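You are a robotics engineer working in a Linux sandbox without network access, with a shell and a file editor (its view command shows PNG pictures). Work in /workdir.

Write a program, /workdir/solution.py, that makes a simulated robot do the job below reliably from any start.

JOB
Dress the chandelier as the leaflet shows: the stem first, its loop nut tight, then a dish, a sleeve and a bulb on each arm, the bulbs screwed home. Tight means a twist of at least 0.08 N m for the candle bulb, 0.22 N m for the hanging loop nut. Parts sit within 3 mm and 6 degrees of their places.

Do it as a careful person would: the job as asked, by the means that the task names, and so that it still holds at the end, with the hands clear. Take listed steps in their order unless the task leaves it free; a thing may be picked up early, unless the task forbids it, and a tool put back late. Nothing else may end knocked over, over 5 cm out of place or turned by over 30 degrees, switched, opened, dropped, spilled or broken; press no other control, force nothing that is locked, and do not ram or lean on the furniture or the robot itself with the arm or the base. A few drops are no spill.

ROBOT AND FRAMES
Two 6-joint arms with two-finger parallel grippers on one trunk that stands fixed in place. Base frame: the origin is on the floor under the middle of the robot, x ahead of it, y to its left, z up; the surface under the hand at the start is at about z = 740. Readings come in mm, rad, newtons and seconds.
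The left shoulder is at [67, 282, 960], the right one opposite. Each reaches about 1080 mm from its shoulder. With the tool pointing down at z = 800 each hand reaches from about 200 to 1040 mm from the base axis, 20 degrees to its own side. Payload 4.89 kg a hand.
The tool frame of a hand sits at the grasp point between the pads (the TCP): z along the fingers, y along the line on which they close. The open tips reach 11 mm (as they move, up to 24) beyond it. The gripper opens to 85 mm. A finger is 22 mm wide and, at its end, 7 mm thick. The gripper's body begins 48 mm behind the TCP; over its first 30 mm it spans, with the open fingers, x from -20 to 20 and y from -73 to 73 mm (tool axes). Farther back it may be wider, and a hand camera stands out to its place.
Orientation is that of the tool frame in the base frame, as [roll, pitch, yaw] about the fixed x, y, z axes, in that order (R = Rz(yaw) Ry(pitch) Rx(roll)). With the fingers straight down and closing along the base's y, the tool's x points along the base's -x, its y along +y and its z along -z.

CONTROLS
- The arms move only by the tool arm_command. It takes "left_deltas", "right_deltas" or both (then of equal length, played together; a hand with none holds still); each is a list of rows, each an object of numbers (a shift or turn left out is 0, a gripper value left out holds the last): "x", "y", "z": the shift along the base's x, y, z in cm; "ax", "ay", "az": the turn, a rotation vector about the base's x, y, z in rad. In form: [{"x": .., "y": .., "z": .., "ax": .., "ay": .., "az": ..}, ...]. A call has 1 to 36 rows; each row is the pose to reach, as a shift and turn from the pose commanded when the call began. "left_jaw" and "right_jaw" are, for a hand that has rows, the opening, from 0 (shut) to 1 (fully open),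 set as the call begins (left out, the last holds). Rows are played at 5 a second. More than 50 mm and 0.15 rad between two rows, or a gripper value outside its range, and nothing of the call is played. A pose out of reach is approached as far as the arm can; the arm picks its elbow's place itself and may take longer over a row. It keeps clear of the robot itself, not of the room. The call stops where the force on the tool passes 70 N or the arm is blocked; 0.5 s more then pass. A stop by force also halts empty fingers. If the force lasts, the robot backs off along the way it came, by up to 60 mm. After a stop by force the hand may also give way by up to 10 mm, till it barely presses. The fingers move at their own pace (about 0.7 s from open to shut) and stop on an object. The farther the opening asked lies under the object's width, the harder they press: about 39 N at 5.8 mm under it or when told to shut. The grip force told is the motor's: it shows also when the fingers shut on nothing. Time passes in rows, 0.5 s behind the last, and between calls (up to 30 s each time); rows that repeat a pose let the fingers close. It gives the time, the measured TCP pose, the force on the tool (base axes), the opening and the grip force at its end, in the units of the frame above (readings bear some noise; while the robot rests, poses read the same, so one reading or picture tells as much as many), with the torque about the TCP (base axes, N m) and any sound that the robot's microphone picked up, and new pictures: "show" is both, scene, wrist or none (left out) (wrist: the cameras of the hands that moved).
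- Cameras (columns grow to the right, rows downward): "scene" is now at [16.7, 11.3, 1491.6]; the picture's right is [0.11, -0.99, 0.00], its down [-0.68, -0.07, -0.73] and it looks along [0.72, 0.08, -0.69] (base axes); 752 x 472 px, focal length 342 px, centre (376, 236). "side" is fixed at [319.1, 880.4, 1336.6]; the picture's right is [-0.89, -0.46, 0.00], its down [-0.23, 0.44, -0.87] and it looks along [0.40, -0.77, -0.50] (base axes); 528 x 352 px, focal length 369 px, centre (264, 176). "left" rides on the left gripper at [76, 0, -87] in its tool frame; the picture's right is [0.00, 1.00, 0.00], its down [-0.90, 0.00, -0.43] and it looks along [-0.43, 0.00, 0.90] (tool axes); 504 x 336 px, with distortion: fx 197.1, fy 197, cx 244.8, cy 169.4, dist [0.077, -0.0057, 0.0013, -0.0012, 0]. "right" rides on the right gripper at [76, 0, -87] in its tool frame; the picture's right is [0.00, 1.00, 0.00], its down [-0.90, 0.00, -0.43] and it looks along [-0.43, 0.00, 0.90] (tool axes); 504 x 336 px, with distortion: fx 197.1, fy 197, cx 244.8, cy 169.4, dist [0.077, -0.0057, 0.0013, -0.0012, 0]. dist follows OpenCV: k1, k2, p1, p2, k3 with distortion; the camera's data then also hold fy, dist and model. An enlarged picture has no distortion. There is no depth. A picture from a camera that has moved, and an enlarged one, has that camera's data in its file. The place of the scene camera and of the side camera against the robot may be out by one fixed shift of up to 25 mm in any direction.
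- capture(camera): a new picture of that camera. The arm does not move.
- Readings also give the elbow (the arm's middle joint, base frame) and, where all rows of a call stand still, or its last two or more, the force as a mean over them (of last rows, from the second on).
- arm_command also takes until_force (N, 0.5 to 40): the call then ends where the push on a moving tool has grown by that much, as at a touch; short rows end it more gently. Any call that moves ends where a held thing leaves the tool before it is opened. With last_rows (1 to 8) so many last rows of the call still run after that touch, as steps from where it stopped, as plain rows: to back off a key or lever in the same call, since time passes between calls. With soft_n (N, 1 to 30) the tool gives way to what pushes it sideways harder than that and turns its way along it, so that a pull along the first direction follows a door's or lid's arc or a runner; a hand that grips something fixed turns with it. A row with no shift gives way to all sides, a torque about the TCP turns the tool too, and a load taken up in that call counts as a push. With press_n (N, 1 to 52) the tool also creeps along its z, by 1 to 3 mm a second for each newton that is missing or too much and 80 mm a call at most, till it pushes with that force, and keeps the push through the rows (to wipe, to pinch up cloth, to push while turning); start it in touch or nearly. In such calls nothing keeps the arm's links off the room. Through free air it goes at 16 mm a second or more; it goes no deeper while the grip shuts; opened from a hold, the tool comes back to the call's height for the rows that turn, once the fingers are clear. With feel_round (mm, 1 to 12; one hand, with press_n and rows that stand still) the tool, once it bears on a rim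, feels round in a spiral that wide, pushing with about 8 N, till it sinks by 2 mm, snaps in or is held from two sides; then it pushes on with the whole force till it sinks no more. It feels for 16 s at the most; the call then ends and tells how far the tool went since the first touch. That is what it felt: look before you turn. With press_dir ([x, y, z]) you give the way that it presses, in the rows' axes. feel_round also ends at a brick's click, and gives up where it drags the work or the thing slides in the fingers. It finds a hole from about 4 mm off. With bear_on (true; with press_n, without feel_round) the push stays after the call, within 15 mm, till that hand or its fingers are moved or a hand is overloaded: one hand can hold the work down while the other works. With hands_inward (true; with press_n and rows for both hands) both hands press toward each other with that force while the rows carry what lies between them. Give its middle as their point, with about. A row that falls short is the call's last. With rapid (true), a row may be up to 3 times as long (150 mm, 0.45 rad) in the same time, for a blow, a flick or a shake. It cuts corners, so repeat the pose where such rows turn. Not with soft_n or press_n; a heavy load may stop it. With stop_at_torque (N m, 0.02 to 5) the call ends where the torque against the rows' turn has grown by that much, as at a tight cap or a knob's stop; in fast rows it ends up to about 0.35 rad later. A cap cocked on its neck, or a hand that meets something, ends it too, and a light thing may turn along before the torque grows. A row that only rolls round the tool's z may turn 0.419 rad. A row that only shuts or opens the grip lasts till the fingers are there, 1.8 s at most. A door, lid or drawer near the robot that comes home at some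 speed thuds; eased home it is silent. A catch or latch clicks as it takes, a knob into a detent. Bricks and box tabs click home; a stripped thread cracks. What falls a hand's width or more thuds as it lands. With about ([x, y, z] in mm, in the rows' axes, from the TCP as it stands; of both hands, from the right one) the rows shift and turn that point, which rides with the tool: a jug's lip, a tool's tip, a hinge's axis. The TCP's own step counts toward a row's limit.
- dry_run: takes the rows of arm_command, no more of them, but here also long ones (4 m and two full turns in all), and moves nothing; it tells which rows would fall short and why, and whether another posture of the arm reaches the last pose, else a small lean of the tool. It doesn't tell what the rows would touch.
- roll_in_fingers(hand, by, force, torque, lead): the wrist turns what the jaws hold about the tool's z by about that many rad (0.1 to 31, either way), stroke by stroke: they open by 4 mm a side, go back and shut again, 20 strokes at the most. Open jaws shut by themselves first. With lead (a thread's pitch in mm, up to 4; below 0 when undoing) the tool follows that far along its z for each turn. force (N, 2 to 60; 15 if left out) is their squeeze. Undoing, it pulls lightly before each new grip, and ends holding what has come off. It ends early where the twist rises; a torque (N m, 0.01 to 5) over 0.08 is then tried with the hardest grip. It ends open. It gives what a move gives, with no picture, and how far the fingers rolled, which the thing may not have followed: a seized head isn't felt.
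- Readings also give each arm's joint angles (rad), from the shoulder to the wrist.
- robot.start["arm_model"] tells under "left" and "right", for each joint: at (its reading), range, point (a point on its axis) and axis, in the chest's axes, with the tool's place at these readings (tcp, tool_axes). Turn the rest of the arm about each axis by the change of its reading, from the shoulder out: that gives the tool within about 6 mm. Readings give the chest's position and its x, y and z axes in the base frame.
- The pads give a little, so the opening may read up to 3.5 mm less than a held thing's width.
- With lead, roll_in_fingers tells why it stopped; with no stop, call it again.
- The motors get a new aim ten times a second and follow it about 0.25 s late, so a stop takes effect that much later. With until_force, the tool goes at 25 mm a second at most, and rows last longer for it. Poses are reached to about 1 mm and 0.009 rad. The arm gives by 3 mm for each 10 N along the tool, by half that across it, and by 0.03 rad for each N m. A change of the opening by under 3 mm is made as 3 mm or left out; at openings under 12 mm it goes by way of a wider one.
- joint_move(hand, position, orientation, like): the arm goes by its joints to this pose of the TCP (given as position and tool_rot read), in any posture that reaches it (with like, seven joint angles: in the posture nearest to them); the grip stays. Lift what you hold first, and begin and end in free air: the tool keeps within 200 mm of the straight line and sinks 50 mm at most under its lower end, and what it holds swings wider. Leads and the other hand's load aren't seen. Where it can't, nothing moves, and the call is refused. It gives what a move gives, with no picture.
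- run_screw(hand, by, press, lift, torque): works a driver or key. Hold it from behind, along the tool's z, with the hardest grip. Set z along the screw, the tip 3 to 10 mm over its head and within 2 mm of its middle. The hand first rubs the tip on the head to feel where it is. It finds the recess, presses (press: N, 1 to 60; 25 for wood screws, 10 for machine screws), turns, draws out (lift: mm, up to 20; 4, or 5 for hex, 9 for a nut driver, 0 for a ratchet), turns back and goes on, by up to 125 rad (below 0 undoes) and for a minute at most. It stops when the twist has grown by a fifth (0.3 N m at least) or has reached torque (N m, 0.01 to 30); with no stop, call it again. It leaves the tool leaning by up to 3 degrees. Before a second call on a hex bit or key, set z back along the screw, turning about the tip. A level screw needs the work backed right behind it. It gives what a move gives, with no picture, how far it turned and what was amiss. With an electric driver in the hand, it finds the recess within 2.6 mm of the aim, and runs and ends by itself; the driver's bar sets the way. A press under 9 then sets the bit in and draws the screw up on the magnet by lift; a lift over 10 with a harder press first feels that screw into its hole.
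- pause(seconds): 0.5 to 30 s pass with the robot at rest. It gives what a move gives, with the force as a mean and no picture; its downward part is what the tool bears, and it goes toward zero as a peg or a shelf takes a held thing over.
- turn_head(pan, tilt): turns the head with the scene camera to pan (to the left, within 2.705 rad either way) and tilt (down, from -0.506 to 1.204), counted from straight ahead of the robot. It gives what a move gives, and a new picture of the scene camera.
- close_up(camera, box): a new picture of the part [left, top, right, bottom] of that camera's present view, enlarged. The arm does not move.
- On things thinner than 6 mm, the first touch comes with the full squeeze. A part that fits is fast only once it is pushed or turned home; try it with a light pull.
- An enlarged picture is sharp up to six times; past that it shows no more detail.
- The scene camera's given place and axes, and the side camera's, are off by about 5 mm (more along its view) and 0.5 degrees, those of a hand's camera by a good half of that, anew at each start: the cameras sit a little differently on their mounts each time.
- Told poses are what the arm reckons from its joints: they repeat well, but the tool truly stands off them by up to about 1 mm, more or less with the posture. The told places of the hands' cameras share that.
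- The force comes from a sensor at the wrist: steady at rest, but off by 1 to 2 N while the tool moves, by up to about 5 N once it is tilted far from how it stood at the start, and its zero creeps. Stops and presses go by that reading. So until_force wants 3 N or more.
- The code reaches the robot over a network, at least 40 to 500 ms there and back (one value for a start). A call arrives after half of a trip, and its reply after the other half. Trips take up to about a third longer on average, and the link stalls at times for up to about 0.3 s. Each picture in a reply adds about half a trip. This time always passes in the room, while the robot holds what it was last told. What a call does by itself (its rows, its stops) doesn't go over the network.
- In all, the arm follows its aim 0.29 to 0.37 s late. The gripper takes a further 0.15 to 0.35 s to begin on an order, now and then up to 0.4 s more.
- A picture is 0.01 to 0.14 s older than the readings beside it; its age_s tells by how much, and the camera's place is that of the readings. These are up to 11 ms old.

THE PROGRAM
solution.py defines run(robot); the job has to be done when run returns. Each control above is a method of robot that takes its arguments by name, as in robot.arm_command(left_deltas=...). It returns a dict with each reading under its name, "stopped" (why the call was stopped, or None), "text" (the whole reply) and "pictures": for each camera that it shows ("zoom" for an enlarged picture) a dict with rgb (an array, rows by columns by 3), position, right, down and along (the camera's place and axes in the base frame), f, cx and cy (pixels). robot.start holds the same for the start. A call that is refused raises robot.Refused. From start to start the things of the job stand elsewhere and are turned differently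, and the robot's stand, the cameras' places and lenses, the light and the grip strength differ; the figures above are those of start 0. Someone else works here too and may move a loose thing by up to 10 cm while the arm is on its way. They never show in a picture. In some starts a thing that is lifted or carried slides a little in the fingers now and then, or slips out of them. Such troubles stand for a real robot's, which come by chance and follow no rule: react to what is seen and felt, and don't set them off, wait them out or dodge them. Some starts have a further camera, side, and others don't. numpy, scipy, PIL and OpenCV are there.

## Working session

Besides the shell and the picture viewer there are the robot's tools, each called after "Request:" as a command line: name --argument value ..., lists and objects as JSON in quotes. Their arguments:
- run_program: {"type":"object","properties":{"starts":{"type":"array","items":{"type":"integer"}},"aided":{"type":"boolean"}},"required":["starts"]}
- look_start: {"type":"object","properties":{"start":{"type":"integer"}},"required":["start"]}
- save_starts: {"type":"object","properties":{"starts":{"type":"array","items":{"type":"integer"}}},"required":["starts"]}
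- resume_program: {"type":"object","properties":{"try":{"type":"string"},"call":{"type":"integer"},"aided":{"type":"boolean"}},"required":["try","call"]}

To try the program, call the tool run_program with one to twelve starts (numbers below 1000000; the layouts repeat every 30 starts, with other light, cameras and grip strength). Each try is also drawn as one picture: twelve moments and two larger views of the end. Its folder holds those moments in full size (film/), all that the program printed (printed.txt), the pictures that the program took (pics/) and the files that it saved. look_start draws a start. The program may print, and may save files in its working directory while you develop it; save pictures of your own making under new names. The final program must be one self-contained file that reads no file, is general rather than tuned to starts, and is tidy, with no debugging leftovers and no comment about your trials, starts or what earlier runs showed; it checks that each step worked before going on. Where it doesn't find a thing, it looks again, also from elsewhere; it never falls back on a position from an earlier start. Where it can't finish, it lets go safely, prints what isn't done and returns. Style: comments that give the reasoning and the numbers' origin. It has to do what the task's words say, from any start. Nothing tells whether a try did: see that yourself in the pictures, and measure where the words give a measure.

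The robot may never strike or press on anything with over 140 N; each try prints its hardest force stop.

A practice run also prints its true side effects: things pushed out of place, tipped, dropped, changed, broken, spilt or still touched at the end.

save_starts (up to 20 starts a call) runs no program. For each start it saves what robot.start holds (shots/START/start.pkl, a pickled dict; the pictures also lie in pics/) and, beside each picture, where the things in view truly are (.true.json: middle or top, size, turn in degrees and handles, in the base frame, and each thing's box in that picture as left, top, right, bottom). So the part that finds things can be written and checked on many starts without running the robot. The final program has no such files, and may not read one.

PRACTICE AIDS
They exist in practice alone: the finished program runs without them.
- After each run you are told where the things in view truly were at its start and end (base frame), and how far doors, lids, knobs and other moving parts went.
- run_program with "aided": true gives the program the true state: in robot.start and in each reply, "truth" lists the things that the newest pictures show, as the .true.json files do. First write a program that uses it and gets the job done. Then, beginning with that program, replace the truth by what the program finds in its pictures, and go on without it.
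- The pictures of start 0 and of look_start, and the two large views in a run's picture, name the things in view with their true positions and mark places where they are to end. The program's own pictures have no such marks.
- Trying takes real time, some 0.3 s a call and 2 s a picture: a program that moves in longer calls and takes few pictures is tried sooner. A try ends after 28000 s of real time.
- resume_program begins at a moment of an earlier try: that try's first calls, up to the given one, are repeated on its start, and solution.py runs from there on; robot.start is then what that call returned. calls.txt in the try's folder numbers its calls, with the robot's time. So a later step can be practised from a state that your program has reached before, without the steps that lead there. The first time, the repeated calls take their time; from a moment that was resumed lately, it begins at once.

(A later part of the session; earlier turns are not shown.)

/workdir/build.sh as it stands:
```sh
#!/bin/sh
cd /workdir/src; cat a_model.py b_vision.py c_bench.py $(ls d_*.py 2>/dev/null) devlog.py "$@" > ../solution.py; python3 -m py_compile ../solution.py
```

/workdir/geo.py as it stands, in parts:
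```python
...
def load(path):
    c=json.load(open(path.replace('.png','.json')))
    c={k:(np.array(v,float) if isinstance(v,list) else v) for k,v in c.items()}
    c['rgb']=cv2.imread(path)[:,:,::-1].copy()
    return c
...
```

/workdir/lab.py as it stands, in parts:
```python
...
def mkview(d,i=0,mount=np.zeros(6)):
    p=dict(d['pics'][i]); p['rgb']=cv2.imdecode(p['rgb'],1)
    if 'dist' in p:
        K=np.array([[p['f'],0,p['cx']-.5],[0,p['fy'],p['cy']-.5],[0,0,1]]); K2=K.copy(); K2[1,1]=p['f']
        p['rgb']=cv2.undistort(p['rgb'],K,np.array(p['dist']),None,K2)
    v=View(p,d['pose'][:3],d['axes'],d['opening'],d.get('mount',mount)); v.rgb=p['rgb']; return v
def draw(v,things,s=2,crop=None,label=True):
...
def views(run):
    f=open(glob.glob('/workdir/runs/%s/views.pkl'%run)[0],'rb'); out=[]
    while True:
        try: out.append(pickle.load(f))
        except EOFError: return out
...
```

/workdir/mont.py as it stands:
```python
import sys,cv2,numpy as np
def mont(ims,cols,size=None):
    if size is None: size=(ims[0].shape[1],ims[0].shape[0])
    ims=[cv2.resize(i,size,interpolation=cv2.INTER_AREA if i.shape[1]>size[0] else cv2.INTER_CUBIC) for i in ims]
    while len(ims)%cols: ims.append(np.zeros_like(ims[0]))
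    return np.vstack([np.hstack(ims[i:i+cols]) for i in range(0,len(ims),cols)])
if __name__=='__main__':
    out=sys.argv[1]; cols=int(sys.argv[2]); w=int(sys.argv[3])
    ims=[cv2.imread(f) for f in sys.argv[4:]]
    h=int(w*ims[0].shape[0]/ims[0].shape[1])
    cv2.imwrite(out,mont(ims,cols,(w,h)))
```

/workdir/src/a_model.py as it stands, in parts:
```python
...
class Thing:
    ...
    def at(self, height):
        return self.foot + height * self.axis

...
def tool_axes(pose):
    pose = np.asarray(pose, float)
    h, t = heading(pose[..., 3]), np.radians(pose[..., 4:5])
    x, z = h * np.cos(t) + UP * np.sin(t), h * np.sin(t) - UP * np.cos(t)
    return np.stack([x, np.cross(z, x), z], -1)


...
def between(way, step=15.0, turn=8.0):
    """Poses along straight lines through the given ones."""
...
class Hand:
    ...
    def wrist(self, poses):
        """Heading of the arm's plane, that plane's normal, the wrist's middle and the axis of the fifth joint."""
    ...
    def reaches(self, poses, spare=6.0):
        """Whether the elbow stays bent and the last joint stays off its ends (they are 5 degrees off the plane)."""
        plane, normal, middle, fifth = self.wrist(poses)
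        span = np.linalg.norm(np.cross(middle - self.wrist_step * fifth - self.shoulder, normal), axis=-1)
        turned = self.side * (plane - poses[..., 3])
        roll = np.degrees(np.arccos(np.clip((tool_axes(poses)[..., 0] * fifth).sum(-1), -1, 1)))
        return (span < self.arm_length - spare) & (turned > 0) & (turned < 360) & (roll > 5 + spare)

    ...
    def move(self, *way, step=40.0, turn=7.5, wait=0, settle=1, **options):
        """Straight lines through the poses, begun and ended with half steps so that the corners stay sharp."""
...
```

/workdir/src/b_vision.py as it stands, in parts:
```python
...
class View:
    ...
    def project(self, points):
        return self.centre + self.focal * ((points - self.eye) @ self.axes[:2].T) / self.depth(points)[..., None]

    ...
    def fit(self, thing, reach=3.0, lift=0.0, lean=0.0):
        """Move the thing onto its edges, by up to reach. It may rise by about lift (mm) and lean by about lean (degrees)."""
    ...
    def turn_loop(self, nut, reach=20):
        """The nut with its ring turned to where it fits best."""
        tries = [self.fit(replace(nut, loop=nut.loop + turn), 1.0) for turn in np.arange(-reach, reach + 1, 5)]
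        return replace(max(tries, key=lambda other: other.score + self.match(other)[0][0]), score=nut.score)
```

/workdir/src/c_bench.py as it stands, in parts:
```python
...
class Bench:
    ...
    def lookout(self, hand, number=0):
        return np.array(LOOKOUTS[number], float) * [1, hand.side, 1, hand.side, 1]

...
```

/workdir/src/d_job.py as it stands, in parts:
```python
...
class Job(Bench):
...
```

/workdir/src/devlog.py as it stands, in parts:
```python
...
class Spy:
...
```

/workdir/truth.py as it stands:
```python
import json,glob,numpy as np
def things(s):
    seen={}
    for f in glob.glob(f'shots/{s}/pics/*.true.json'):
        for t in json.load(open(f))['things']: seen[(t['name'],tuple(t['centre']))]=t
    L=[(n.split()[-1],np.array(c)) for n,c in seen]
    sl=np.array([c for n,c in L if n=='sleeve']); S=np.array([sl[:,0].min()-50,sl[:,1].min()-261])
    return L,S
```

```bash
cd /workdir; cat lab.py; cat sheet.py; for s in 1 3 0 21; do echo == $s; grep -v stroke runs/010_start$s/printed.txt | cut -c1-210 | head -40; done
```

```text
import pickle,sys
exec(''.join(open('/workdir/src/'+f).read() for f in ('a_model.py','b_vision.py','c_bench.py','d_job.py')))
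from mont import mont
np.set_printoptions(precision=2, suppress=True, linewidth=200)
def mkview(d,i=0,mount=np.zeros(6)):
    p=dict(d['pics'][i]); p['rgb']=cv2.imdecode(p['rgb'],1)
    if 'dist' in p:
        K=np.array([[p['f'],0,p['cx']-.5],[0,p['fy'],p['cy']-.5],[0,0,1]]); K2=K.copy(); K2[1,1]=p['f']
        p['rgb']=cv2.undistort(p['rgb'],K,np.array(p['dist']),None,K2)
    v=View(p,d['pose'][:3],d['axes'],d['opening'],d.get('mount',mount)); v.rgb=p['rgb']; return v
def draw(v,things,s=2,crop=None,label=True):
    im=cv2.resize(v.rgb[:,:,::-1],None,fx=s,fy=s,interpolation=cv2.INTER_CUBIC)
    for t in things:
        P,N,F=outline(t,v.eye)
        for (u,w),f in zip((v.project(P)+.5)*s-.5,F):
            if abs(u)<1e4 and abs(w)<1e4: cv2.circle(im,(int(u*16),int(w*16)),20,(0,255,0) if f else (0,0,255),-1,cv2.LINE_AA,4)
        if label:
            u,w=np.clip(v.project(t.foot)*s,-1e4,1e4); cv2.putText(im,'%s %.2f'%(t.kind,t.score),(int(u)+10,int(w)+10),0,.5,(0,255,255),1)
    return im
import glob
def views(run):
    f=open(glob.glob('/workdir/runs/%s/views.pkl'%run)[0],'rb'); out=[]
    while True:
        try: out.append(pickle.load(f))
        except EOFError: return out
def log(*a): print(*a)
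import sys,glob,cv2,numpy as np,os
from mont import mont
# sheet.py run cols width ids...
d=glob.glob('runs/%s*'%sys.argv[1])[0]; cols=int(sys.argv[2]); w=int(sys.argv[3]); ims=[]
ids=[]
for a in sys.argv[4:]:
    if '-' in a: x,y=a.split('-'); ids+=range(int(x),int(y)+1)
    else: ids.append(int(a))
for i in ids:
    for f in sorted(glob.glob(d+'/pics/%03d_*.png'%i)):
        im=cv2.resize(cv2.imread(f),(w,w*2//3),interpolation=cv2.INTER_AREA if w<504 else cv2.INTER_CUBIC); cv2.putText(im,os.path.basename(f)[:-4],(3,14),0,.5,(0,255,255),1); ims.append(im)
cv2.imwrite('v/a.png',mont(ims,cols))
== 1
38 calib [839.2  29.4 740. ] -0.02 [[ 0.5  1.4  1.5  0.  -0.1 -0. ], [ 5.5  0.9 -1.5 -0.2 -0.1 -0. ]] 29 rms 0.23
38 plan collar[ 700.8 -158.8  739.9] s0.51 right [25. 35.] [0. 0.] 11.70
64 shut 9 collar[ 701.  -156.8  740. ] s0.64 [-0.  -0.2  0.2] w 43.60 23.4 [-0.1  0.2 -2. ]
70 beside 10 az 70.00 16.62 held [0.1 1.2 0.4] [-0.1  0.2] 0.77 target [0.4 0.9] 0.73 w 43.60
78 down 125.16 of 125.00 [ 0.3 -0.1] [-0.8  0.8 -2.4] w 43.60 
82 after 11 [ 0.2 -0.2 -0.4] 0.45 [ 2.1 10. ]
82 plan vase[ 729.8 -266.8  740. ] s0.75 right [15. 35.] [0. 0.] 11.70
95 shut 12 vase[ 729.9 -267.2  740. ] s0.71 [0.1 0.3 0.3] w 53.10 23.9 [ 0.2  0.2 -0.9]
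101 beside 13 az 60.00 21.23 held [0.1 1.3 0.7] [-0.6 -0.6] 0.67 target [0.4 0.4] 0.71 w 53.10
109 down 117.16 of 121.00 [0.5 0.3] [-0.5  0.7 -0.6] w 53.10 ose now lies on the row's line, as far along as the tool got
113 after 14 [ 0.5 -0.2  2.6] 0.70 [ 5.8 10. ]
113 plan bead[ 820.9 -241.5  740.2] s0.88 right [15. 35.] [0. 0.] 11.70
125 shut 15 bead[ 820.5 -241.2  740. ] s0.74 [-0.3 -0.6  0.2] w 40.30 24.0 [ 0.3  0.8 -1.8]
131 beside 16 az 45.00 22.06 held [ 0.7 -0.1  0.5] [0.5 0.5] 0.70 target [0.8 0.4] 0.74 w 40.30
137 down 62.64 of 66.00 [ 0.6 -0.4] [-0.5  0.3  3.1] w 40.30 
141 after 17 [ 0.8 -0.1  4.3] 0.82 [ 4.9 10. ]
141 plan crown[ 809.6 -127.9  740. ] s0.70 right [25. 35.] [0. 0.] 11.70
152 shut 18 crown[ 808.8 -127.8  740. ] s0.57 [ 0.3 -0.1  0.1] w 55.10 23.5 [-0.3 -0.1 -1.4]
156 beside 19 az 45.00 23.01 held [ 0.7  0.6 -1.2] [-0.3  0.7] 0.66 target [0.5 0.2] 0.62 w 55.10
161 down 29.30 of 31.00 [0.2 0.3] [-0.7 -0.1  1.4] w 55.10 
164 after 20 [0.4 0.2 0.1] 0.73 [ 8.1 10. ]
164 plan nut[ 795.  -361.4  740. ] s0.81 loop115 right [75. 35.] [0. 0.] 11.70
177 shut 21 nut[ 794.7 -360.9  740. ] s0.65 loop115 [-0.1 -0.2 -0.4] w 27.10 24.2 [-1.   0.1 -1.9]
183 beside 22 az 45.00 21.12 held [ 4.3  7.3 -0.5] [0.1 0.2] 0.50 target [0.8 0.2] 0.66 w 27.10
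187 down -0.38 [-0.1 -0.3] [-0.2  0.  -1.4] ose now lies on the row's line, as far along as the tool got
188 pressed -0.28 [-0.6  0.4  0.3] [ 10. -28. -10.]
190 first 105.00 35.00 [828.   18.3 979.1  35.   35. ] -0.18 [ 0.4 -0.3  1. ] [ 14. -15.  -1.] None
191 SOUND thud
193 after 23 [-5.8 -3.2 -0.1] 0.08 nut[839.2  29.4 953.3] s0.00 loop75
193 arc left -30.00 -110.00 10
201 look 24 [-1.1  3.9 -0. ] 0.18 [ 839.3   29.4 1030.3 -104.9   10. ]
359 look 25 [-2.   2.5  0. ] 0.16 nut[839.2  29.4 953.3] s0.00 loop69
359 plan bulb[ 888.6 -359.   743.8] s0.84 right [90. 40.] [0. 0.] 9.03
375 shut 26 bulb[ 889.7 -359.   743.5] s0.85 [ 0.  -0.1  0.2] w 33.30 24.0 [-0.4  0.2 -0.8]
381 beside 27 az 45.00 20.39 held [ 0.1  0.3 -0.7] [-0.  -0.1] 0.87 target [ 0.2 -0. ] 0.80 w 33.30
386 down 7.54 [0.9 0.5] [-0.5  0.8 -0.7] ose now lies on the row's line, as far along as the tool got
387 pressed 7.54 [-0.6  3.1  0.2] [ 14. -18. -10.]
388 first 65.00 35.00 [965.2  29.3 929.1  35.   40.2] 7.64 [0.2 2.5 0.9] [31. -9. -2.] None
392 after 28 [1.2 0.3 1.6] 0.99 bulb[964.2  29.3 876.7] s0.00
392 arc left -30.00 -85.00 50
== 3
39 calib [840.3  30.6 740. ] 0.08 [[ 1.2  1.  -1.1  0.   0.   0.1], [ 3.8  0.7 -5.   0.1  0.  -0. ]] 28 rms 0.22
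39 plan collar[ 798.4 -167.8  739.8] s0.74 right [35. 35.] [0. 0.] 11.70
65 shut 9 collar[ 801.2 -166.8  740. ] s0.77 [ 0.4  0.3 -0.2] w 44.00 33.5 [-1.4  0.4  0.3]
71 beside 10 az 70.00 16.15 held [0.3 0.4 1.1] [-0.3  0.3] 0.79 target [0.  0.5] 0.73 w 44.00
80 down 124.85 of 125.00 [-0.4  0.2] [-1.6  0.2 -1.1] w 44.00 
83 after 11 [0.2 0.1 0.1] 0.48 [ 1.9 10. ]
83 plan vase[ 685.2 -272.6  739.5] s0.74 right [15. 35.] [0. 0.] 11.70
97 shut 12 vase[ 686.6 -271.7  740. ] s0.72 [-0.2  0.  -0.1] w 53.60 33.3 [-0.9  0.1  0.4]
103 beside 13 az 60.00 20.95 held [-0.   1.6  1. ] [-0.2 -1. ] 0.70 target [0.2 0.8] 0.73 w 53.60
112 down 116.77 of 121.00 [0.3 0.1] [-1.3  0.3  0.3] w 53.60 ose now lies on the row's line, as far along as the tool got
116 after 14 [ 0.4 -0.   1.9] 0.67 [ 5.9 10. ]
116 plan bead[ 774.1 -253.   740.3] s0.89 right [15. 35.] [0. 0.] 11.70
129 shut 15 bead[ 774.2 -253.3  740. ] s0.75 [-0.5  0.   0.2] w 40.80 33.3 [-0.9  0.   0.9]
134 beside 16 az 45.00 22.47 held [-0.   1.4  1.8] [ 0.3 -0.1] 0.82 target [0.2 0.9] 0.74 w 40.80
141 down 61.33 of 66.00 [ 0.4 -0.3] [-1.   0.5  1.1] w 40.40 ose now lies on the row's line, as far along as the tool got
144 after 17 [0.6 0.  4.1] 0.84 [ 4.8 10. ]
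144 plan crown[727.8 -90.7 740. ] s0.79 right [40. 35.] [ 16.1 -19.2] 10.95
156 shut 18 crown[729.4 -88.5 740. ] s0.67 [-0.7  0.4  0.2] w 54.40 33.3 [-1.5  0.  -0.2]
161 beside 19 az 45.00 22.66 held [-0.4  1.9 -1.3] [-0.1 -0.5] 0.68 target [0.2 1. ] 0.71 w 54.40
166 down 29.59 of 31.00 [ 0.1 -0.4] [-1.5  0.   2.8] w 54.40 
169 after 20 [0.2 0.2 0.9] 0.72 [ 8.3 10. ]
169 plan nut[ 812.8 -363.9  740.2] s0.85 loop125 right [85. 35.] [0. 0.] 11.70
182 shut 21 nut[ 812.4 -363.3  740. ] s0.84 loop120 [ 0.1 -0.1  0. ] w 27.60 33.3 [-1.   0.  -0.3]
188 beside 22 az 45.00 21.71 held [ 3.7  8.  -0.1] [ 0.1 -0.2] 0.43 target [0.1 0.9] 0.61 w 27.60
192 down -0.49 [-0. -0.] [-1.5  0.1  0.5] ose now lies on the row's line, as far along as the tool got
193 pressed -0.49 [-1.4  0.1  2.3] [ 11. -22. -14.]
195 first 105.00 35.00 [829.5  19.7 979.5  35.   35. ] -0.39 [-0.8  0.   2.8] [  7. -14. -13.] None
197 SOUND thud
198 after 23 [-1.3 -5.8  0.1] 0.08 nut[840.3  30.6 953.5] s0.00 loop69
198 arc left -30.00 -110.00 10
Traceback (most recent call last):
  File "solution.py", line 1090, in run
    if t: b.screw(t)
          ~~~~~~~^^^
  File "solution.py", line 1013, in screw
    self.go(hand, shifted(self.turning(thing, high, tilt), 35 if thing.kind == 'bulb' else 25), opening + 10)
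== 0
43 calib [790.   80.1 740. ] -0.06 [[ 1.3 -0.5 -0.8  0.1  0.  -0.1], [-1.   0.5  3.   0.1 -0.   0.4]] 28 rms 0.23
43 plan collar[ 659.3 -113.8  739.7] s0.83 right [55. 35.] [0. 0.] 11.70
68 shut 9 collar[ 660.3 -112.6  740. ] s0.86 [ 0.3 -0.2 -0. ] w 42.90 38.6 [ 0.4  0.1 -0.2]
74 beside 10 az 70.00 16.24 held [0.  0.6 1.1] [-0.1  0.1] 0.79 target [-0.2  0.8] 0.73 w 42.90
83 down 124.88 of 125.00 [0.3 0.3] [ 0.2  0.6 -0.9] w 42.90 
87 after 11 [-0.5  0.4  0.9] 0.47 [ 1.9 10. ]
87 plan vase[ 675.5 -215.2  739.8] s0.76 right [20. 35.] [0. 0.] 11.70
102 shut 12 vase[ 676.  -213.9  740. ] s0.70 [-0.2 -0.1  0.7] w 53.00 38.3 [-0.8  0.2  0.5]
108 beside 13 az 60.00 21.52 held [0.2 1.1 1. ] [-0.5 -1.1] 0.67 target [-0.2  0.5] 0.74 w 53.00
117 down 116.91 of 121.00 [0.4 0.3] [-0.8  0.2  5. ] w 53.00 
121 after 14 [0.2 0.1 1.7] 0.69 [ 5.8 10. ]
121 plan bead[ 686.1 -356.5  739.5] s0.65 right [ 5. 35.] [0. 0.] 11.70
136 shut 15 bead[ 686.6 -355.8  740. ] s0.78 [ 0.2 -0.7  0.4] w 40.60 38.3 [-0.5 -0.7  0.1]
142 beside 16 az 50.00 21.61 held [0.5 1.  1.6] [ 0.  -0.3] 0.81 target [-0.3  0.8] 0.71 w 40.60
149 down 61.62 of 66.00 [-0.1 -0.1] [-0.2  0.2  1.1] w 40.60 ose now lies on the row's line, as far along as the tool got
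153 after 17 [-0.  -0.1  4.1] 0.79 [ 4.8 10. ]
153 plan crown[ 761.6 -125.5  740. ] s0.77 right [25. 35.] [0. 0.] 11.70
166 shut 18 crown[ 760.8 -125.3  740. ] s0.70 [ 0.1 -0.4  0.5] w 55.00 38.3 [-0.4 -0.1  2.7]
171 beside 19 az 50.00 22.96 held [ 0.3  0.5 -0.1] [ 0.1 -0.4] 0.70 target [-0.2  0.6] 0.75 w 55.00
177 down 27.88 of 31.00 [-0.6  0.1] [-0.8 -0.2  4.3] w 55.00 
181 after 20 [-0.6  0.5 -1.1] 0.84 [ 8.3 10. ]
181 plan nut[ 754.1 -298.1  739.9] s0.71 loop125 right [85. 35.] [0. 0.] 11.70
194 shut 21 nut[ 754.5 -297.2  740. ] s0.62 loop125 [-0.3 -0.1  0.3] w 27.30 39.6 [ 0.3  1.  -0.4]
200 beside 22 az 50.00 21.72 held [ 2.5  7.8 -0.5] [-0.2  0.5] 0.55 target [-0.   0.7] 0.62 w 27.30
205 down -0.71 [-0.2 -0.2] [0.1 0.  0.4] ose now lies on the row's line, as far along as the tool got
206 pressed -0.61 [0.5 0.3 2.3] [ 4.  2. -5.]
208 first 115.00 40.00 [779.8  68.9 980.   39.9  35.3] -0.61 [-0.7 -1.4  2.4] [11.  1. -1.] None
210 SOUND thud
211 after 23 [-1.1 -3.8  0.1] 0.07 nut[790.   80.1 953.6] s0.00 loop79
211 arc left -30.00 -330.00 0
220 look 24 [-0.3 -3.6 -0. ] 0.21 [ 790.    80.  1030.7 -100.1    0. ]
588 look 25 [-1.8 -0.9 -0. ] 0.15 nut[790.   80.1 931.1] s0.00 loop-5320
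588 plan bulb[ 839.2 -179.9  743.9] s0.88 right [260.  40.] [0. 0.] 8.95
598 TROUBLE no clear way for the right hand
602 plan bulb[ 839.2 -179.9  743.9] s0.88 right [260.  40.] [0. 0.] 8.95
603 TROUBLE no clear way for the right hand
606 plan bulb[ 839.2 -179.9  743.9] s0.88 right [260.  40.] [0. 0.] 8.95
608 TROUBLE no clear way for the right hand
611 plan bulb[ 839.2 -179.9  743.9] s0.88 right [260.  40.] [0. 0.] 8.95
613 TROUBLE no clear way for the right hand
== 21
38 calib [839.8  29.3 740. ] 0.18 [[-1.  -0.9  1.9  0.2 -0.1 -0. ], [-3.7  4.6  5.1 -0.  -0.1  0.2]] 30 rms 0.27
38 plan collar[ 760.5 -185.6  739.8] s0.77 right [20. 35.] [0. 0.] 11.70
63 shut 9 collar[ 762.  -185.4  740. ] s0.82 [-0.1 -0.3 -0.3] w 43.60 28.4 [-2.  -2.2 -1.7]
69 beside 10 az 70.00 16.02 held [0.7 0.4 0.8] [0.2 0.1] 0.83 target [-0.   0.5] 0.78 w 43.60
78 down 124.74 of 125.00 [ 0.1 -0.4] [ 0.8 -2.7 -0.7] w 43.60 
81 after 11 [1.  0.7 0.8] 0.51 [ 2.4 10. ]
81 plan vase[ 690.4 -268.7  739.7] s0.76 right [15. 35.] [0. 0.] 11.70
94 shut 12 vase[ 691.1 -268.4  740. ] s0.72 [ 0.1  0.4 -0. ] w 52.60 27.8 [-2.6 -1.9 -1.3]
100 beside 13 az 60.00 20.88 held [-0.1  0.4  0.5] [0.1 0.1] 0.65 target [0.1 0.6] 0.76 w 52.60
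109 down 117.05 of 121.00 [ 0.3 -0.1] [ 0.3 -2.4 -0.4] w 52.60 ose now lies on the row's line, as far along as the tool got
112 after 14 [0.6 0.5 2.5] 0.77 [ 5. 10.]
112 plan bead[ 840.4 -422.9  740.1] s0.87 right [50. 35.] [0. 0.] 11.70
125 shut 15 bead[ 840.9 -423.2  740. ] s0.79 [-0.4 -0.1 -0.7] w 40.30 29.1 [-1.2 -2.1 -1. ]
131 beside 16 az 45.00 21.84 held [-0.4  0.4  1.9] [0.2 0.1] 0.78 target [-0.3  0.5] 0.71 w 40.30
137 down 60.84 of 66.00 [ 0.5 -0.1] [-0.7 -2.7  0. ] w 40.30 ose now lies on the row's line, as far along as the tool got
141 after 17 [0.6 0.1 3.8] 0.80 [ 4.8 10. ]
141 plan crown[921.4 -94.5 739.5] s0.88 right [105.  30.] [-13.8 -45.1] 3.08
154 shut 18 crown[923.5 -94.3 740. ] s0.77 [ 0.2 -0.4 -0.1] w 56.20 29.1 [ 1.  -2.1  0.7]
160 beside 19 az 45.00 22.99 held [-0.6 -0.5 -1.3] [-0.1  0.8] 0.71 target [-0.2  0.5] 0.74 w 56.20
165 down 29.12 of 31.00 [0.  0.2] [-1.  -2.4  2.1] w 56.20 
169 after 20 [0.1 0.9 0.3] 0.68 [ 8. 10.]
169 plan nut[ 798.8 -363.9  740.2] s0.89 loop155 right [ 5. 35.] [0. 0.] 11.70
180 shut 21 nut[ 799.3 -364.4  740. ] s0.74 loop155 [ 0.  -0.5 -0.3] w 27.70 28.7 [-2.9 -2.1 -2.2]
186 beside 22 az 45.00 21.41 held [ 6.   4.  -0.3] [ 0.3 -0. ] 0.43 target [0.1 0.4] 0.74 w 27.70
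190 down -0.63 [-0.  -0.4] [-0.3 -1.7 -0.7] ose now lies on the row's line, as far along as the tool got
191 pressed -0.53 [ 0.  -1.6  1.5] [ 31. -13.  11.]
193 first 105.00 35.00 [827.5  21.6 979.6  35.   35.3] -0.83 [-1.  -3.3  1.5] [ 34. -20.  15.] None
196 after 23 [-5.4 -1.2  0.2] 0.09 nut[839.8  29.3 953.6] s0.00 loop184
196 arc left -30.00 -110.00 10
Traceback (most recent call last):
  File "solution.py", line 1090, in run
    if t: b.screw(t)
          ~~~~~~~^^^
  File "solution.py", line 1013, in screw
    self.go(hand, shifted(self.turning(thing, high, tilt), 35 if thing.kind == 'bulb' else 25), opening + 10)
    ~~~~~~~^^^^^^^^^^^^^^^^^^^^^^^^^^^^^^^^^^^^^^^^^^^^^^^^^^^^^^^^^^^^^^^^^^^^^^^^^^^^^^^^^^^^^^^^^^^^^^^^^^
```

```bash
cd /workdir; cat > s1.py <<'E'
from lab import *
ims=[]
for run in ('010_start1','010_start21'):
    V=views(run)
    for n in (21,22,23):
        d=V[n]; v=mkview(d); th=[]
        if d['load']:
            k,f,a=d['load']; th=[Thing(k,d['pose'][:3]+d['axes']@f,d['axes']@a,loop=75)]
        ims.append(draw(v,th,1.2))
cv2.imwrite('v/a.png',mont(ims,3))
E
python3 s1.py
```

```text
(no output)
```

View /workdir/v/a.png

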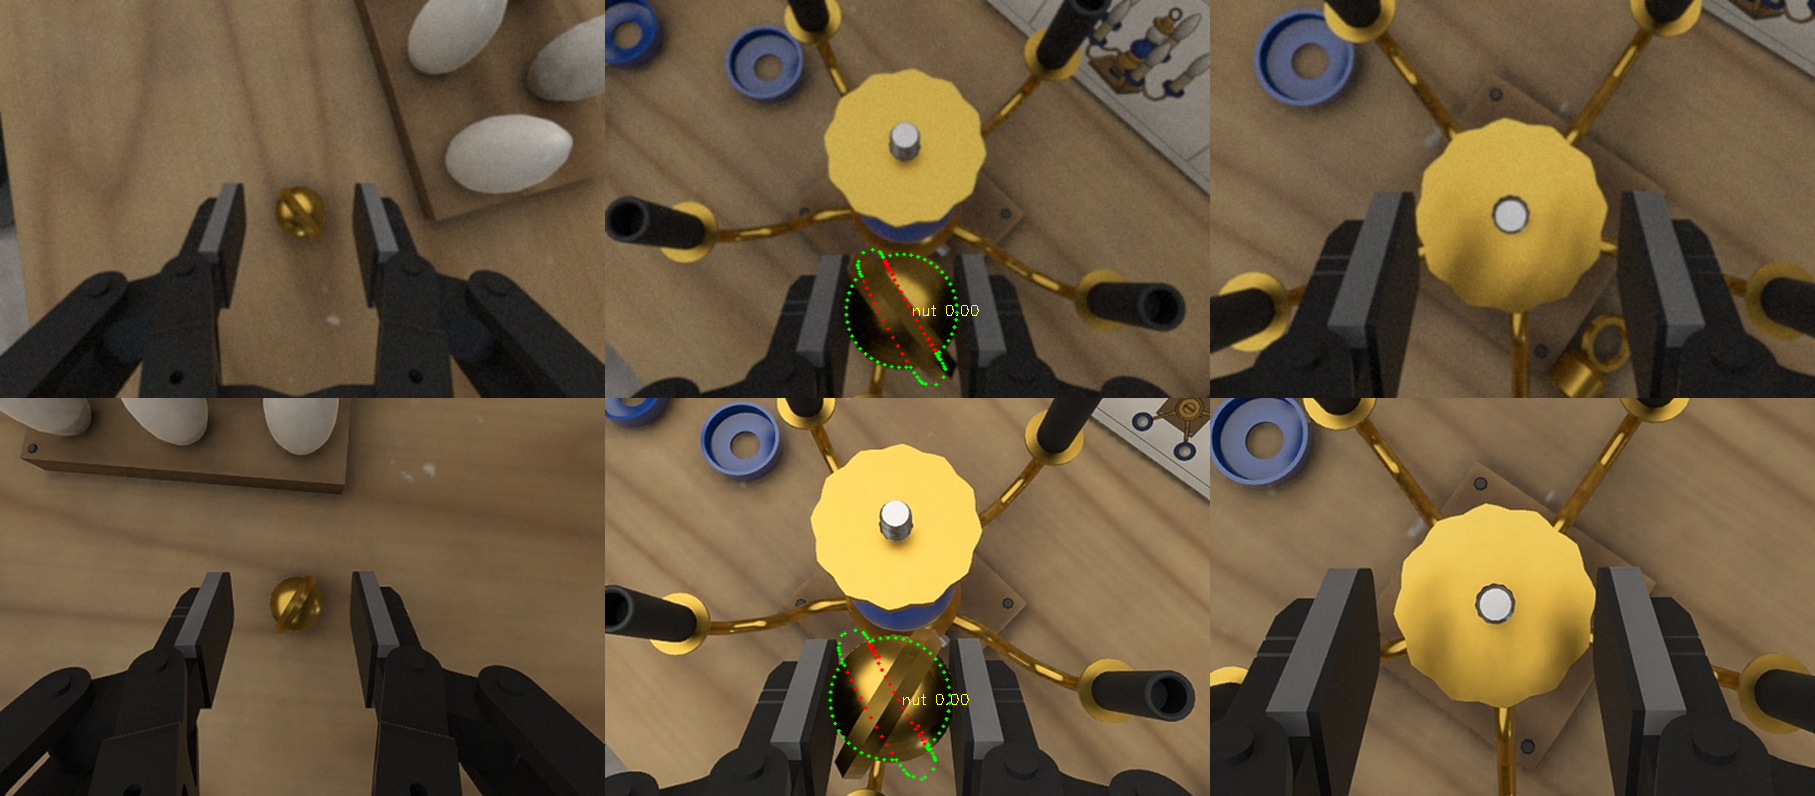

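```bash
cd /workdir; cat > s1.py <<'E'
from lab import *
ims=[]
for run,loop in (('010_start1',115-75),('010_start3',120-85),('010_start0',125-85),('010_start21',155-5)):
    V=views(run)
    d=V[22]; v=mkview(d); az=d['pose'][3]
    k,f,a=d['load']; g=Thing(k,d['pose'][:3]+d['axes']@f,d['axes']@a,loop=loop+az)
    for r in (8,3,1):
        t=v.fit(g,r,lift=3,lean=2); print(run,r,t.foot-g.foot,np.degrees(t.axis[:2]),t.score)
    t=v.turn_loop(g); print(t.loop-g.loop,t.foot-g.foot)
    u,w=(v.project(g.at(25))*3).astype(int)
    ims.append(draw(v,[t],3,label=False)[w-220:w+200,u-220:u+220].copy())
    ims.append(draw(v,[],3,label=False)[w-220:w+200,u-220:u+220].copy())
cv2.imwrite('v/a.png',mont(ims,4))
E
python3 s1.py
```

```text
010_start1 8 [ 0.   -0.34  1.48] [0.2  0.55] 0.7356927990913391
010_start1 3 [ 0.   -0.34  1.48] [0.2  0.55] 0.7356927990913391
010_start1 1 [ 0.   -0.34  1.48] [0.2  0.55] 0.7356927990913391
0.0 [-0.2 -0.5  0. ]
010_start3 8 [-0.88 -0.1   1.47] [ 0.92 -0.19] 0.6267268657684326
010_start3 3 [-0.88 -0.1   1.47] [ 0.92 -0.19] 0.6267268657684326
010_start3 1 [-0.88 -0.1   1.47] [ 0.92 -0.19] 0.6267268657684326
5.0 [-0.11  0.65  0.  ]
010_start0 8 [-0.74 -0.06  1.99] [-0.29  0.52] 0.7558016180992126
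010_start0 3 [-0.74 -0.06  1.99] [-0.29  0.52] 0.7558016180992126
010_start0 1 [-0.74 -0.06  1.99] [-0.29  0.52] 0.7558016180992126
0.0 [-1.13 -0.34  0.  ]
010_start21 8 [ 0.43 -0.47  2.56] [0.47 0.11] 0.899759829044342
010_start21 3 [ 0.43 -0.47  2.56] [0.47 0.11] 0.899759829044342
010_start21 1 [ 0.43 -0.47  2.56] [0.47 0.11] 0.899759829044342
0.0 [-0.1  -0.58  0.  ]
```

View /workdir/v/a.png

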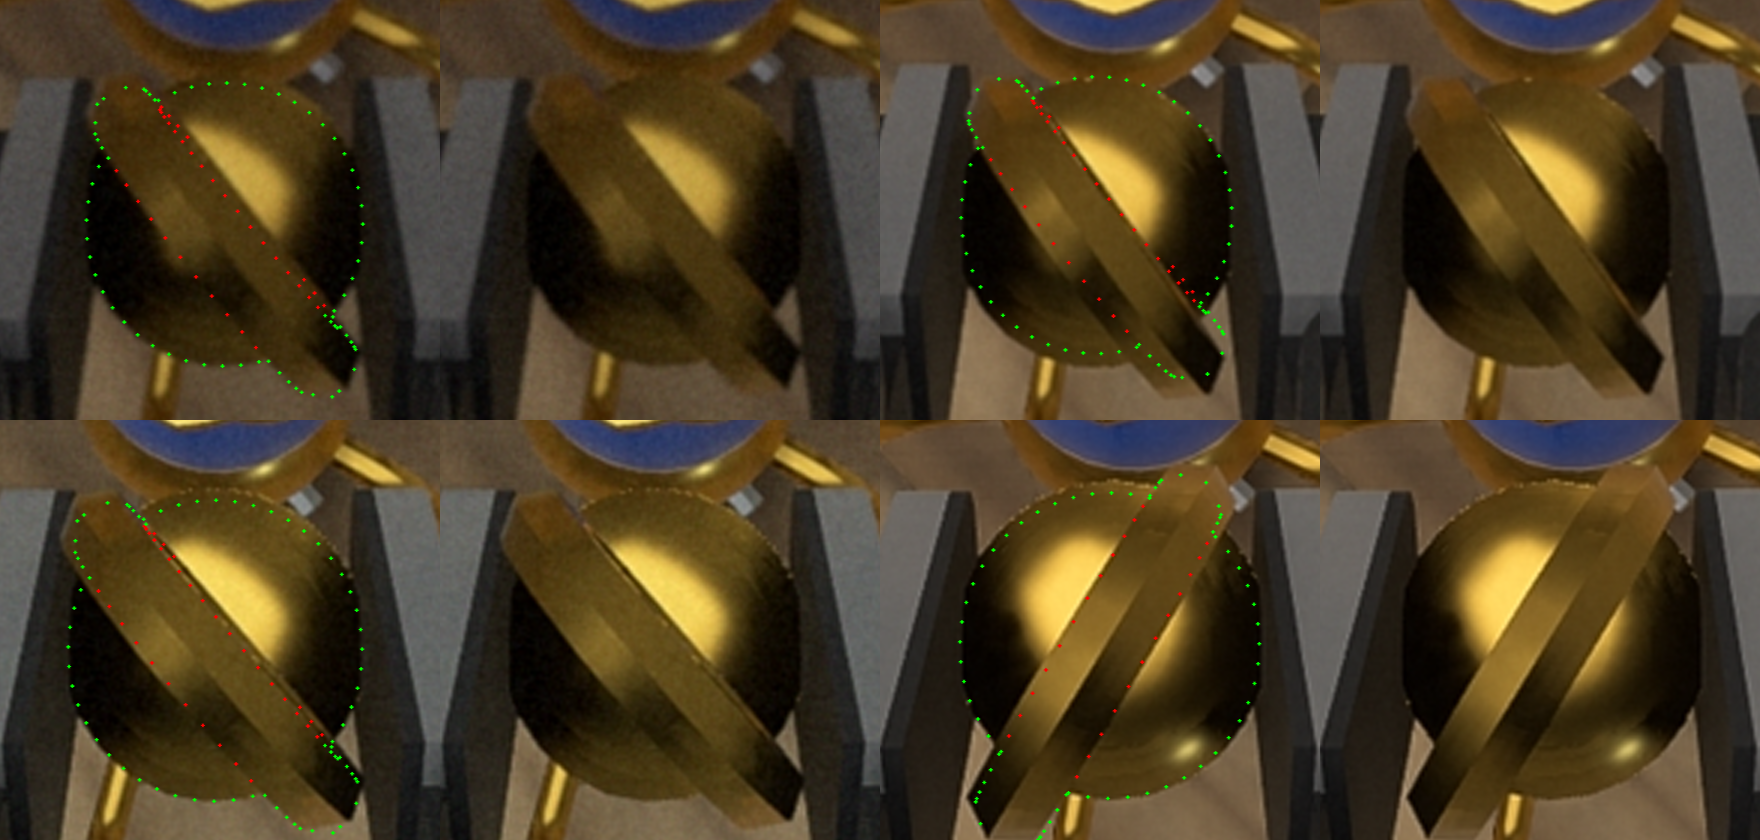

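```bash
cd /workdir; ls -la --time-style=full-iso runs/010_start*/printed.txt runs/010_start*/calls.txt; ls runs/010_start1; tail -8 runs/010_start1/calls.txt | cut -c1-400; sed -n 80,100p runs/010_start1/calls.txt | cut -c1-200; cat t8.py
```

```text
-rw-r--r-- 1 agent agent 5294 1970-01-01 00:00:00.000000000 +0000 runs/010_start0/calls.txt
-rw-r--r-- 1 agent agent 5705 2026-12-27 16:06:54.057899201 +0000 runs/010_start0/printed.txt
-rw-r--r-- 1 agent agent 5166 1970-01-01 00:00:00.000000000 +0000 runs/010_start1/calls.txt
-rw-r--r-- 1 agent agent 6385 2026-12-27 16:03:38.437907987 +0000 runs/010_start1/printed.txt
-rw-r--r-- 1 agent agent 1812 1970-01-01 00:00:00.000000000 +0000 runs/010_start21/calls.txt
-rw-r--r-- 1 agent agent 3195 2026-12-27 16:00:03.197917653 +0000 runs/010_start21/printed.txt
-rw-r--r-- 1 agent agent 1812 1970-01-01 00:00:00.000000000 +0000 runs/010_start3/calls.txt
-rw-r--r-- 1 agent agent 3213 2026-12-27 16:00:18.161916981 +0000 runs/010_start3/printed.txt
calls.txt
film
film.png
pics
printed.txt
solution.py
views.pkl
218 386.3 s arm_command
219 387.4 s arm_command
220 388.8 s arm_command
221 391.2 s arm_command
222 392.6 s arm_command
223 392.7 s close_up
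224 397.6 s arm_command
225 402.1 s arm_command
80 190.1 s arm_command
81 191.6 s arm_command
82 193.1 s arm_command
83 193.2 s close_up
84 197.2 s arm_command
85 201.5 s arm_command
86 201.6 s close_up
87 203.2 s arm_command
88 204.7 s arm_command
89 205.8 s arm_command
90 207.5 s arm_command
91 208.6 s arm_command
92 210.1 s arm_command
93 211.2 s arm_command
94 212.8 s arm_command
95 213.9 s arm_command
96 215.4 s arm_command
97 216.8 s arm_command
98 218.3 s arm_command
99 219.4 s arm_command
100 220.9 s arm_command
from lab import *
from truth import things
import time
def mk(s):
    class R: start=pickle.load(open(f'/workdir/shots/{s}/start.pkl','rb'))
    b=Job(R); L,S=things(s); b.frame=Frame(np.r_[S,740.],0)
    b.loose=[Thing(k,np.r_[c[:2],740+RACK_FOOT.get(k,0)]) for k,c in L if k!='bulb']+[Thing('bulb',b.frame.base+[x,y,3.5]) for x,y in((50,-261),(50,-325),(50,-389),(110,-293),(110,-357))]
    for k in RACK_FOOT: b.racks[k]=[t.foot for t in b.loose if t.kind==k]
    return b
if __name__=='__main__':
  for s in map(int,sys.argv[1:]):
    b=mk(s); out=[]; t0=time.time()
    for kind,arm in [(k,None) for k in STEM]+[(k,a) for k in('dish','sleeve','bulb') for a in (0,1,4,2,3)]:
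        target=b.frame.rod() if arm is None else b.frame.socket(arm); opts=[]
        for t in sorted([t for t in b.loose if t.kind==kind],key=lambda t:t.foot[0]):
            opts.append((*b.plan(t,target),t))
            if opts[-1][1]>7: break
        p,m,t=max(opts,key=lambda o:o[1])
        if p is None: out.append(kind+' NONE'); continue
        az,room=b.bringing(p.hand,load_of(t,p.grip[:3],tool_axes(p.grip)),target)
        if m<7 or len(sys.argv)<3: out.append('%s%s %s %d/%d%s r%.0f>%d r%.0f'%(kind[:3],'' if arm is None else arm,p.hand.name[0],p.grip[3],p.grip[4],'' if np.allclose(p.hover[:2],p.grip[:2]) else '*',p.room,az,room))
        b.loose.remove(t); b.fitted.append(Thing(kind,np.r_[target.foot[:2],740+SEAT[kind]]))
        if kind=='crown': b.fitted.append(Thing('nut',np.r_[target.foot[:2],940]))
    print(s,'%.0fs'%(time.time()-t0),'; '.join(out))
```

```bash
cd /workdir; ls runs/010_start1/film; cat > src/dev4.py <<'E'
def run(robot):
    robot=Spy(robot); b=Job(robot)
    for h in b.hands: h.move(b.lookout(h))
    def dry(h,way):
        part=np.array(way)
        turns = Rotation.from_matrix(tool_axes(part) @ h.aim[1].T).as_rotvec()
        steps = np.c_[(part[:, :3] - h.aim[0]) / 10, turns]
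        return robot.dry_run(**{h.name+'_deltas':[dict(zip(('x', 'y', 'z', 'ax', 'ay', 'az'), row)) for row in steps.tolist()]})
    h=b.hands[0]
    def span(h,p):
        plane, normal, middle, fifth = h.wrist(p)
        return h.arm_length-np.linalg.norm(np.cross(middle - h.wrist_step * fifth - h.shoulder, normal), axis=-1)
    first=True
    for P in ([964,29,966],[964,29,931],[840,30,1000],[840,30,975],[879,149,950]):
      for tilt in (0,15,30,40,50):
        for az in (-10,-30,-60,-90,-140):
            p=np.r_[P,az,tilt].astype(float)
            if span(h,p)<-15 or span(h,p)>60 and (az!=-30): continue
            out=dry(h,between([h.pose,p],60,20)[1:])
            if first: print(out); first=False
            print(p,'%.0f'%span(h,p),h.reaches(p[None])[0],out['text'][:260].replace('\n',' '))
E
./build.sh dev4.py
```

```text
00_0s.png
01_21s.png
02_62s.png
03_87s.png
04_110s.png
05_133s.png
06_169s.png
07_202s.png
08_238s.png
09_280s.png
10_347s.png
11_402s.png
```

Request:
run_program --starts '[1]' --aided true

```text
start 1: the program ran to its end; ended at 15 s after 49 calls; force stops 0; side effects: none; picture: runs/011_start1/film.png
truly, at the start (base frame, mm): blue drip dish middle [845.0, 181.0, 748.0], turned -102.0 degrees; candle sleeve middle [890.0, 419.0, 778.0], turned -90.0 degrees; blue drip dish middle [706.0, 264.0, 748.0], turned -108.0 degrees; candle sleeve middle [890.0, 355.0, 778.0], turned -90.0 degrees; blue drip dish middle [708.0, 383.0, 748.0], turned -117.0 degrees; candle sleeve middle [890.0, 291.0, 778.0], turned -90.0 degrees; blue drip dish middle [787.0, 277.0, 748.0], turned -86.0 degrees; candle sleeve middle [950.0, 387.0, 778.0], turned -90.0 degrees; blue drip dish middle [794.0, 407.0, 748.0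], turned -103.0 degrees; candle sleeve middle [950.0, 323.0, 778.0], turned -90.0 degrees; brass collar middle [702.0, -156.0, 747.0], turned -73.0 degrees; blue pottery vase middle [730.0, -267.0, 767.0], turned -103.0 degrees; white china bead middle [821.0, -241.0, 757.0], turned -89.0 degrees; brass crown middle [810.0, -127.0, 748.0], turned -56.0 degrees; candle bulb middle [890.0, -231.0, 791.0], turned -90.0 degrees; candle bulb middle [890.0, -295.0, 791.0], turned -90.0 degrees
truly, at the end (base frame, mm): blue drip dish middle [845.0, 181.0, 748.0], turned -102.0 degrees; candle sleeve middle [890.0, 419.0, 778.0], turned -90.0 degrees; blue drip dish middle [706.0, 264.0, 748.0], turned -108.0 degrees; candle sleeve middle [890.0, 355.0, 778.0], turned -90.0 degrees; blue drip dish middle [708.0, 383.0, 748.0], turned -117.0 degrees; candle sleeve middle [890.0, 291.0, 778.0], turned -90.0 degrees; blue drip dish middle [787.0, 277.0, 748.0], turned -86.0 degrees; candle sleeve middle [950.0, 387.0, 778.0], turned -90.0 degrees; blue drip dish middle [794.0, 407.0, 748.0], turned -103.0 degrees; candle sleeve middle [950.0, 323.0, 778.0], turned -90.0 degrees; brass collar middle [702.0, -156.0, 747.0], turned -73.0 degrees; blue pottery vase middle [730.0, -267.0, 767.0], turned -103.0 degrees; white china bead middle [821.0, -241.0, 757.0], turned -89.0 degrees; brass crown middle [810.0, -127.0, 748.0], turned -56.0 degrees; candle bulb middle [890.0, -231.0, 791.0], turned -90.0 degrees; candle bulb middle [890.0, -295.0, 791.0], turned -90.0 degrees
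 0.] 5 False left hand would fall short: row 5, 6, 7, 8 (row 5: joint 6 at its end (1 is at the shoulder); short by 46.0 mm and 0.052 rad; another posture of the arm reaches the last pose)
[ 840.   30. 1000.  -30.    0.] 5 False every row is in reach
[ 840.   30. 1000.  -60.    0.] 5 False every row is in reach
[ 840.   30. 1000.  -90.    0.] 5 False every row is in reach
[ 840.   30. 1000. -140.    0.] 5 False every row is in reach
[ 840.   30. 1000.  -30.   15.] 73 True every row is in reach
[ 840.   30. 1000.  -90.   15.] 34 True every row is in reach
[ 840.   30. 1000.  -30.   30.] 135 True every row is in reach
[ 840.   30. 1000.  -30.   40.] 170 True every row is in reach
[ 840.   30. 1000.  -30.   50.] 197 False every row is in reach
[840.  30. 975. -10.   0.] 13 False left hand would fall short: row 5, 6, 7, 8 (row 5: joint 6 at its end (1 is at the shoulder); short by 46.0 mm and 0.052 rad; another posture of the arm reaches the last pose)
[840.  30. 975. -30.   0.] 13 True every row is in reach
[840.  30. 975. -60.   0.] 13 True every row is in reach
[840.  30. 975. -90.   0.] 13 True every row is in reach
[ 840.   30.  975. -140.    0.] 13 True every row is in reach
[840.  30. 975. -30.  15.] 81 True every row is in reach
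[840.  30. 975. -90.  15.] 43 True every row is in reach
[840.  30. 975. -30.  30.] 142 True every row is in reach
[840.  30. 975. -30.  40.] 176 True every row is in reach
[840.  30. 975. -30.  50.] 201 False every row is in reach
[879. 149. 950. -10.   0.] 30 False left hand would fall short: row 6, 7 (row 6: joint 6 at its end (1 is at the shoulder); short by 10.0 mm and 0.017 rad; no clear posture reaches the last pose from here)
[879. 149. 950. -30.   0.] 30 True every row is in reach
[879. 149. 950. -60.   0.] 30 True every row is in reach
[879. 149. 950. -90.   0.] 30 True every row is in reach
[ 879.  149.  950. -140.    0.] 30 True every row is in reach
[879. 149. 950. -30.  15.] 96 True every row is in reach
[879. 149. 950. -90.  15.] 50 True every row is in reach
[ 879.  149.  950. -140.   15.] -8 False left hand would fall short: row 7 (row 7: joint 3 at its end (1 is at the shoulder); short by 7.0 mm and 0.035 rad; no clear posture reaches the last pose from here; it does with the tool turned by [-0.017, -0.262, 0.052] rad about the base axes)
[879. 149. 950. -30.  30.] 155 True every row is in reach
[879. 149. 950. -30.  40.] 188 True every row is in reach
[879. 149. 950. -30.  50.] 212 True every row is in reach
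```

```bash
cd /workdir; cut -c1-250 runs/011_start1/printed.txt | head -24; python3 -c "
import pickle
s=pickle.load(open('shots/1/start.pkl','rb')); print(s['arm_model']['left']); print(s['chest position'])"
```

```text
{'stopped': None, 'text': 'left hand would fall short: row 6, 7, 8, 9 (row 6: joint 6 at its end (1 is at the shoulder); short by 57.0 mm and 0.017 rad; another posture of the arm reaches the last pose)', 'left hand would fall short': 'row 6, 7, 8, 9
[964.  29. 966. -10.  30.] 29 False left hand would fall short: row 6, 7, 8, 9 (row 6: joint 6 at its end (1 is at the shoulder); short by 57.0 mm and 0.017 rad; another posture of the arm reaches the last pose)
[964.  29. 966. -30.  30.] 32 True every row is in reach
[964.  29. 966. -60.  30.] 10 True every row is in reach
[964.  29. 966. -10.  40.] 60 False left hand would fall short: row 6, 7, 8, 9 (row 6: joint 6 at its end (1 is at the shoulder); short by 57.0 mm and 0.035 rad; another posture of the arm reaches the last pose)
[964.  29. 966. -30.  40.] 64 True every row is in reach
[964.  29. 966. -60.  40.] 38 True every row is in reach
[964.  29. 966. -30.  50.] 88 True every row is in reach
[964.  29. 966. -60.  50.] 59 True every row is in reach
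[964.  29. 966. -90.  50.] -15 False left hand would fall short: row 9 (row 9: joint 3 at its end (1 is at the shoulder); short by 11.0 mm and 0.035 rad; no clear posture reaches the last pose from here; it does with the tool turned by [0.0, -0.332, 
[964.  29. 931. -10.  30.] 35 False left hand would fall short: row 6, 7, 8, 9 (row 6: joint 6 at its end (1 is at the shoulder); short by 58.0 mm and 0.017 rad; another posture of the arm reaches the last pose)
[964.  29. 931. -30.  30.] 39 True every row is in reach
[964.  29. 931. -60.  30.] 17 True every row is in reach
[964.  29. 931. -30.  40.] 69 True every row is in reach
[964.  29. 931. -60.  40.] 43 True every row is in reach
[964.  29. 931. -30.  50.] 92 True every row is in reach
[964.  29. 931. -90.  50.] -9 False left hand would fall short: row 9 (row 9: joint 3 at its end (1 is at the shoulder); short by 7.0 mm and 0.017 rad; no clear posture reaches the last pose from here; it does with the tool turned by [0.0, -0.332, 0.
[ 840.   30. 1000.  -10.    0.] 5 False left hand would fall short: row 5, 6, 7, 8 (row 5: joint 6 at its end (1 is at the shoulder); short by 46.0 mm and 0.052 rad; another posture of the arm reaches the last pose)
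[ 840.   30. 1000.  -30.    0.] 5 False every row is in reach
[ 840.   30. 1000.  -60.    0.] 5 False every row is in reach
[ 840.   30. 1000.  -90.    0.] 5 False every row is in reach
[ 840.   30. 1000. -140.    0.] 5 False every row is in reach
[ 840.   30. 1000.  -30.   15.] 73 True every row is in reach
[ 840.   30. 1000.  -90.   15.] 34 True every row is in reach
{'at': [-0.16528, 0.16912, 0.0, 1.43414, 1.60274, 1.57097, -0.16563], 'range': [[-2.96706, 2.96706], [-1.65806, 1.95477], [0.0, 0.0], [0.03491, 2.86234], [-1.15192, 4.76475], [-2.96706, 2.96706], [-3.05433, 3.05433]], 'point': [[60.0, 420.0, 0.0], [82.7, 283.9, 0.0], [82.7, 283.9, 0.0], [131.7, 424.9, 418.9], [518.1, 489.3, 406.3], [539.0, 364.0, 406.3], [637.6, 380.5, 306.2]], 'axis': [[0.0, 0.0, -1.0], [-0.1645, 0.9864, 0.0], [0.0, 0.0, 0.0], [-0.1645, 0.9864, 0.0], [0.1645, -0.9864, 0.0], [0.9864, 0.1645, -0.0005], [0.0005, 0.0, 1.0]], 'slides': [False, False, False, False, False, False, False], 'tcp': [637.6, 380.5, 164.2], 'tool_axes': [[-1.0, 0.0004, 0.0005], [0.0004, 1.0, 0.0], [-0.0005, 0.0, -1.0]]}
[-0.0, 0.1, 959.9]
```

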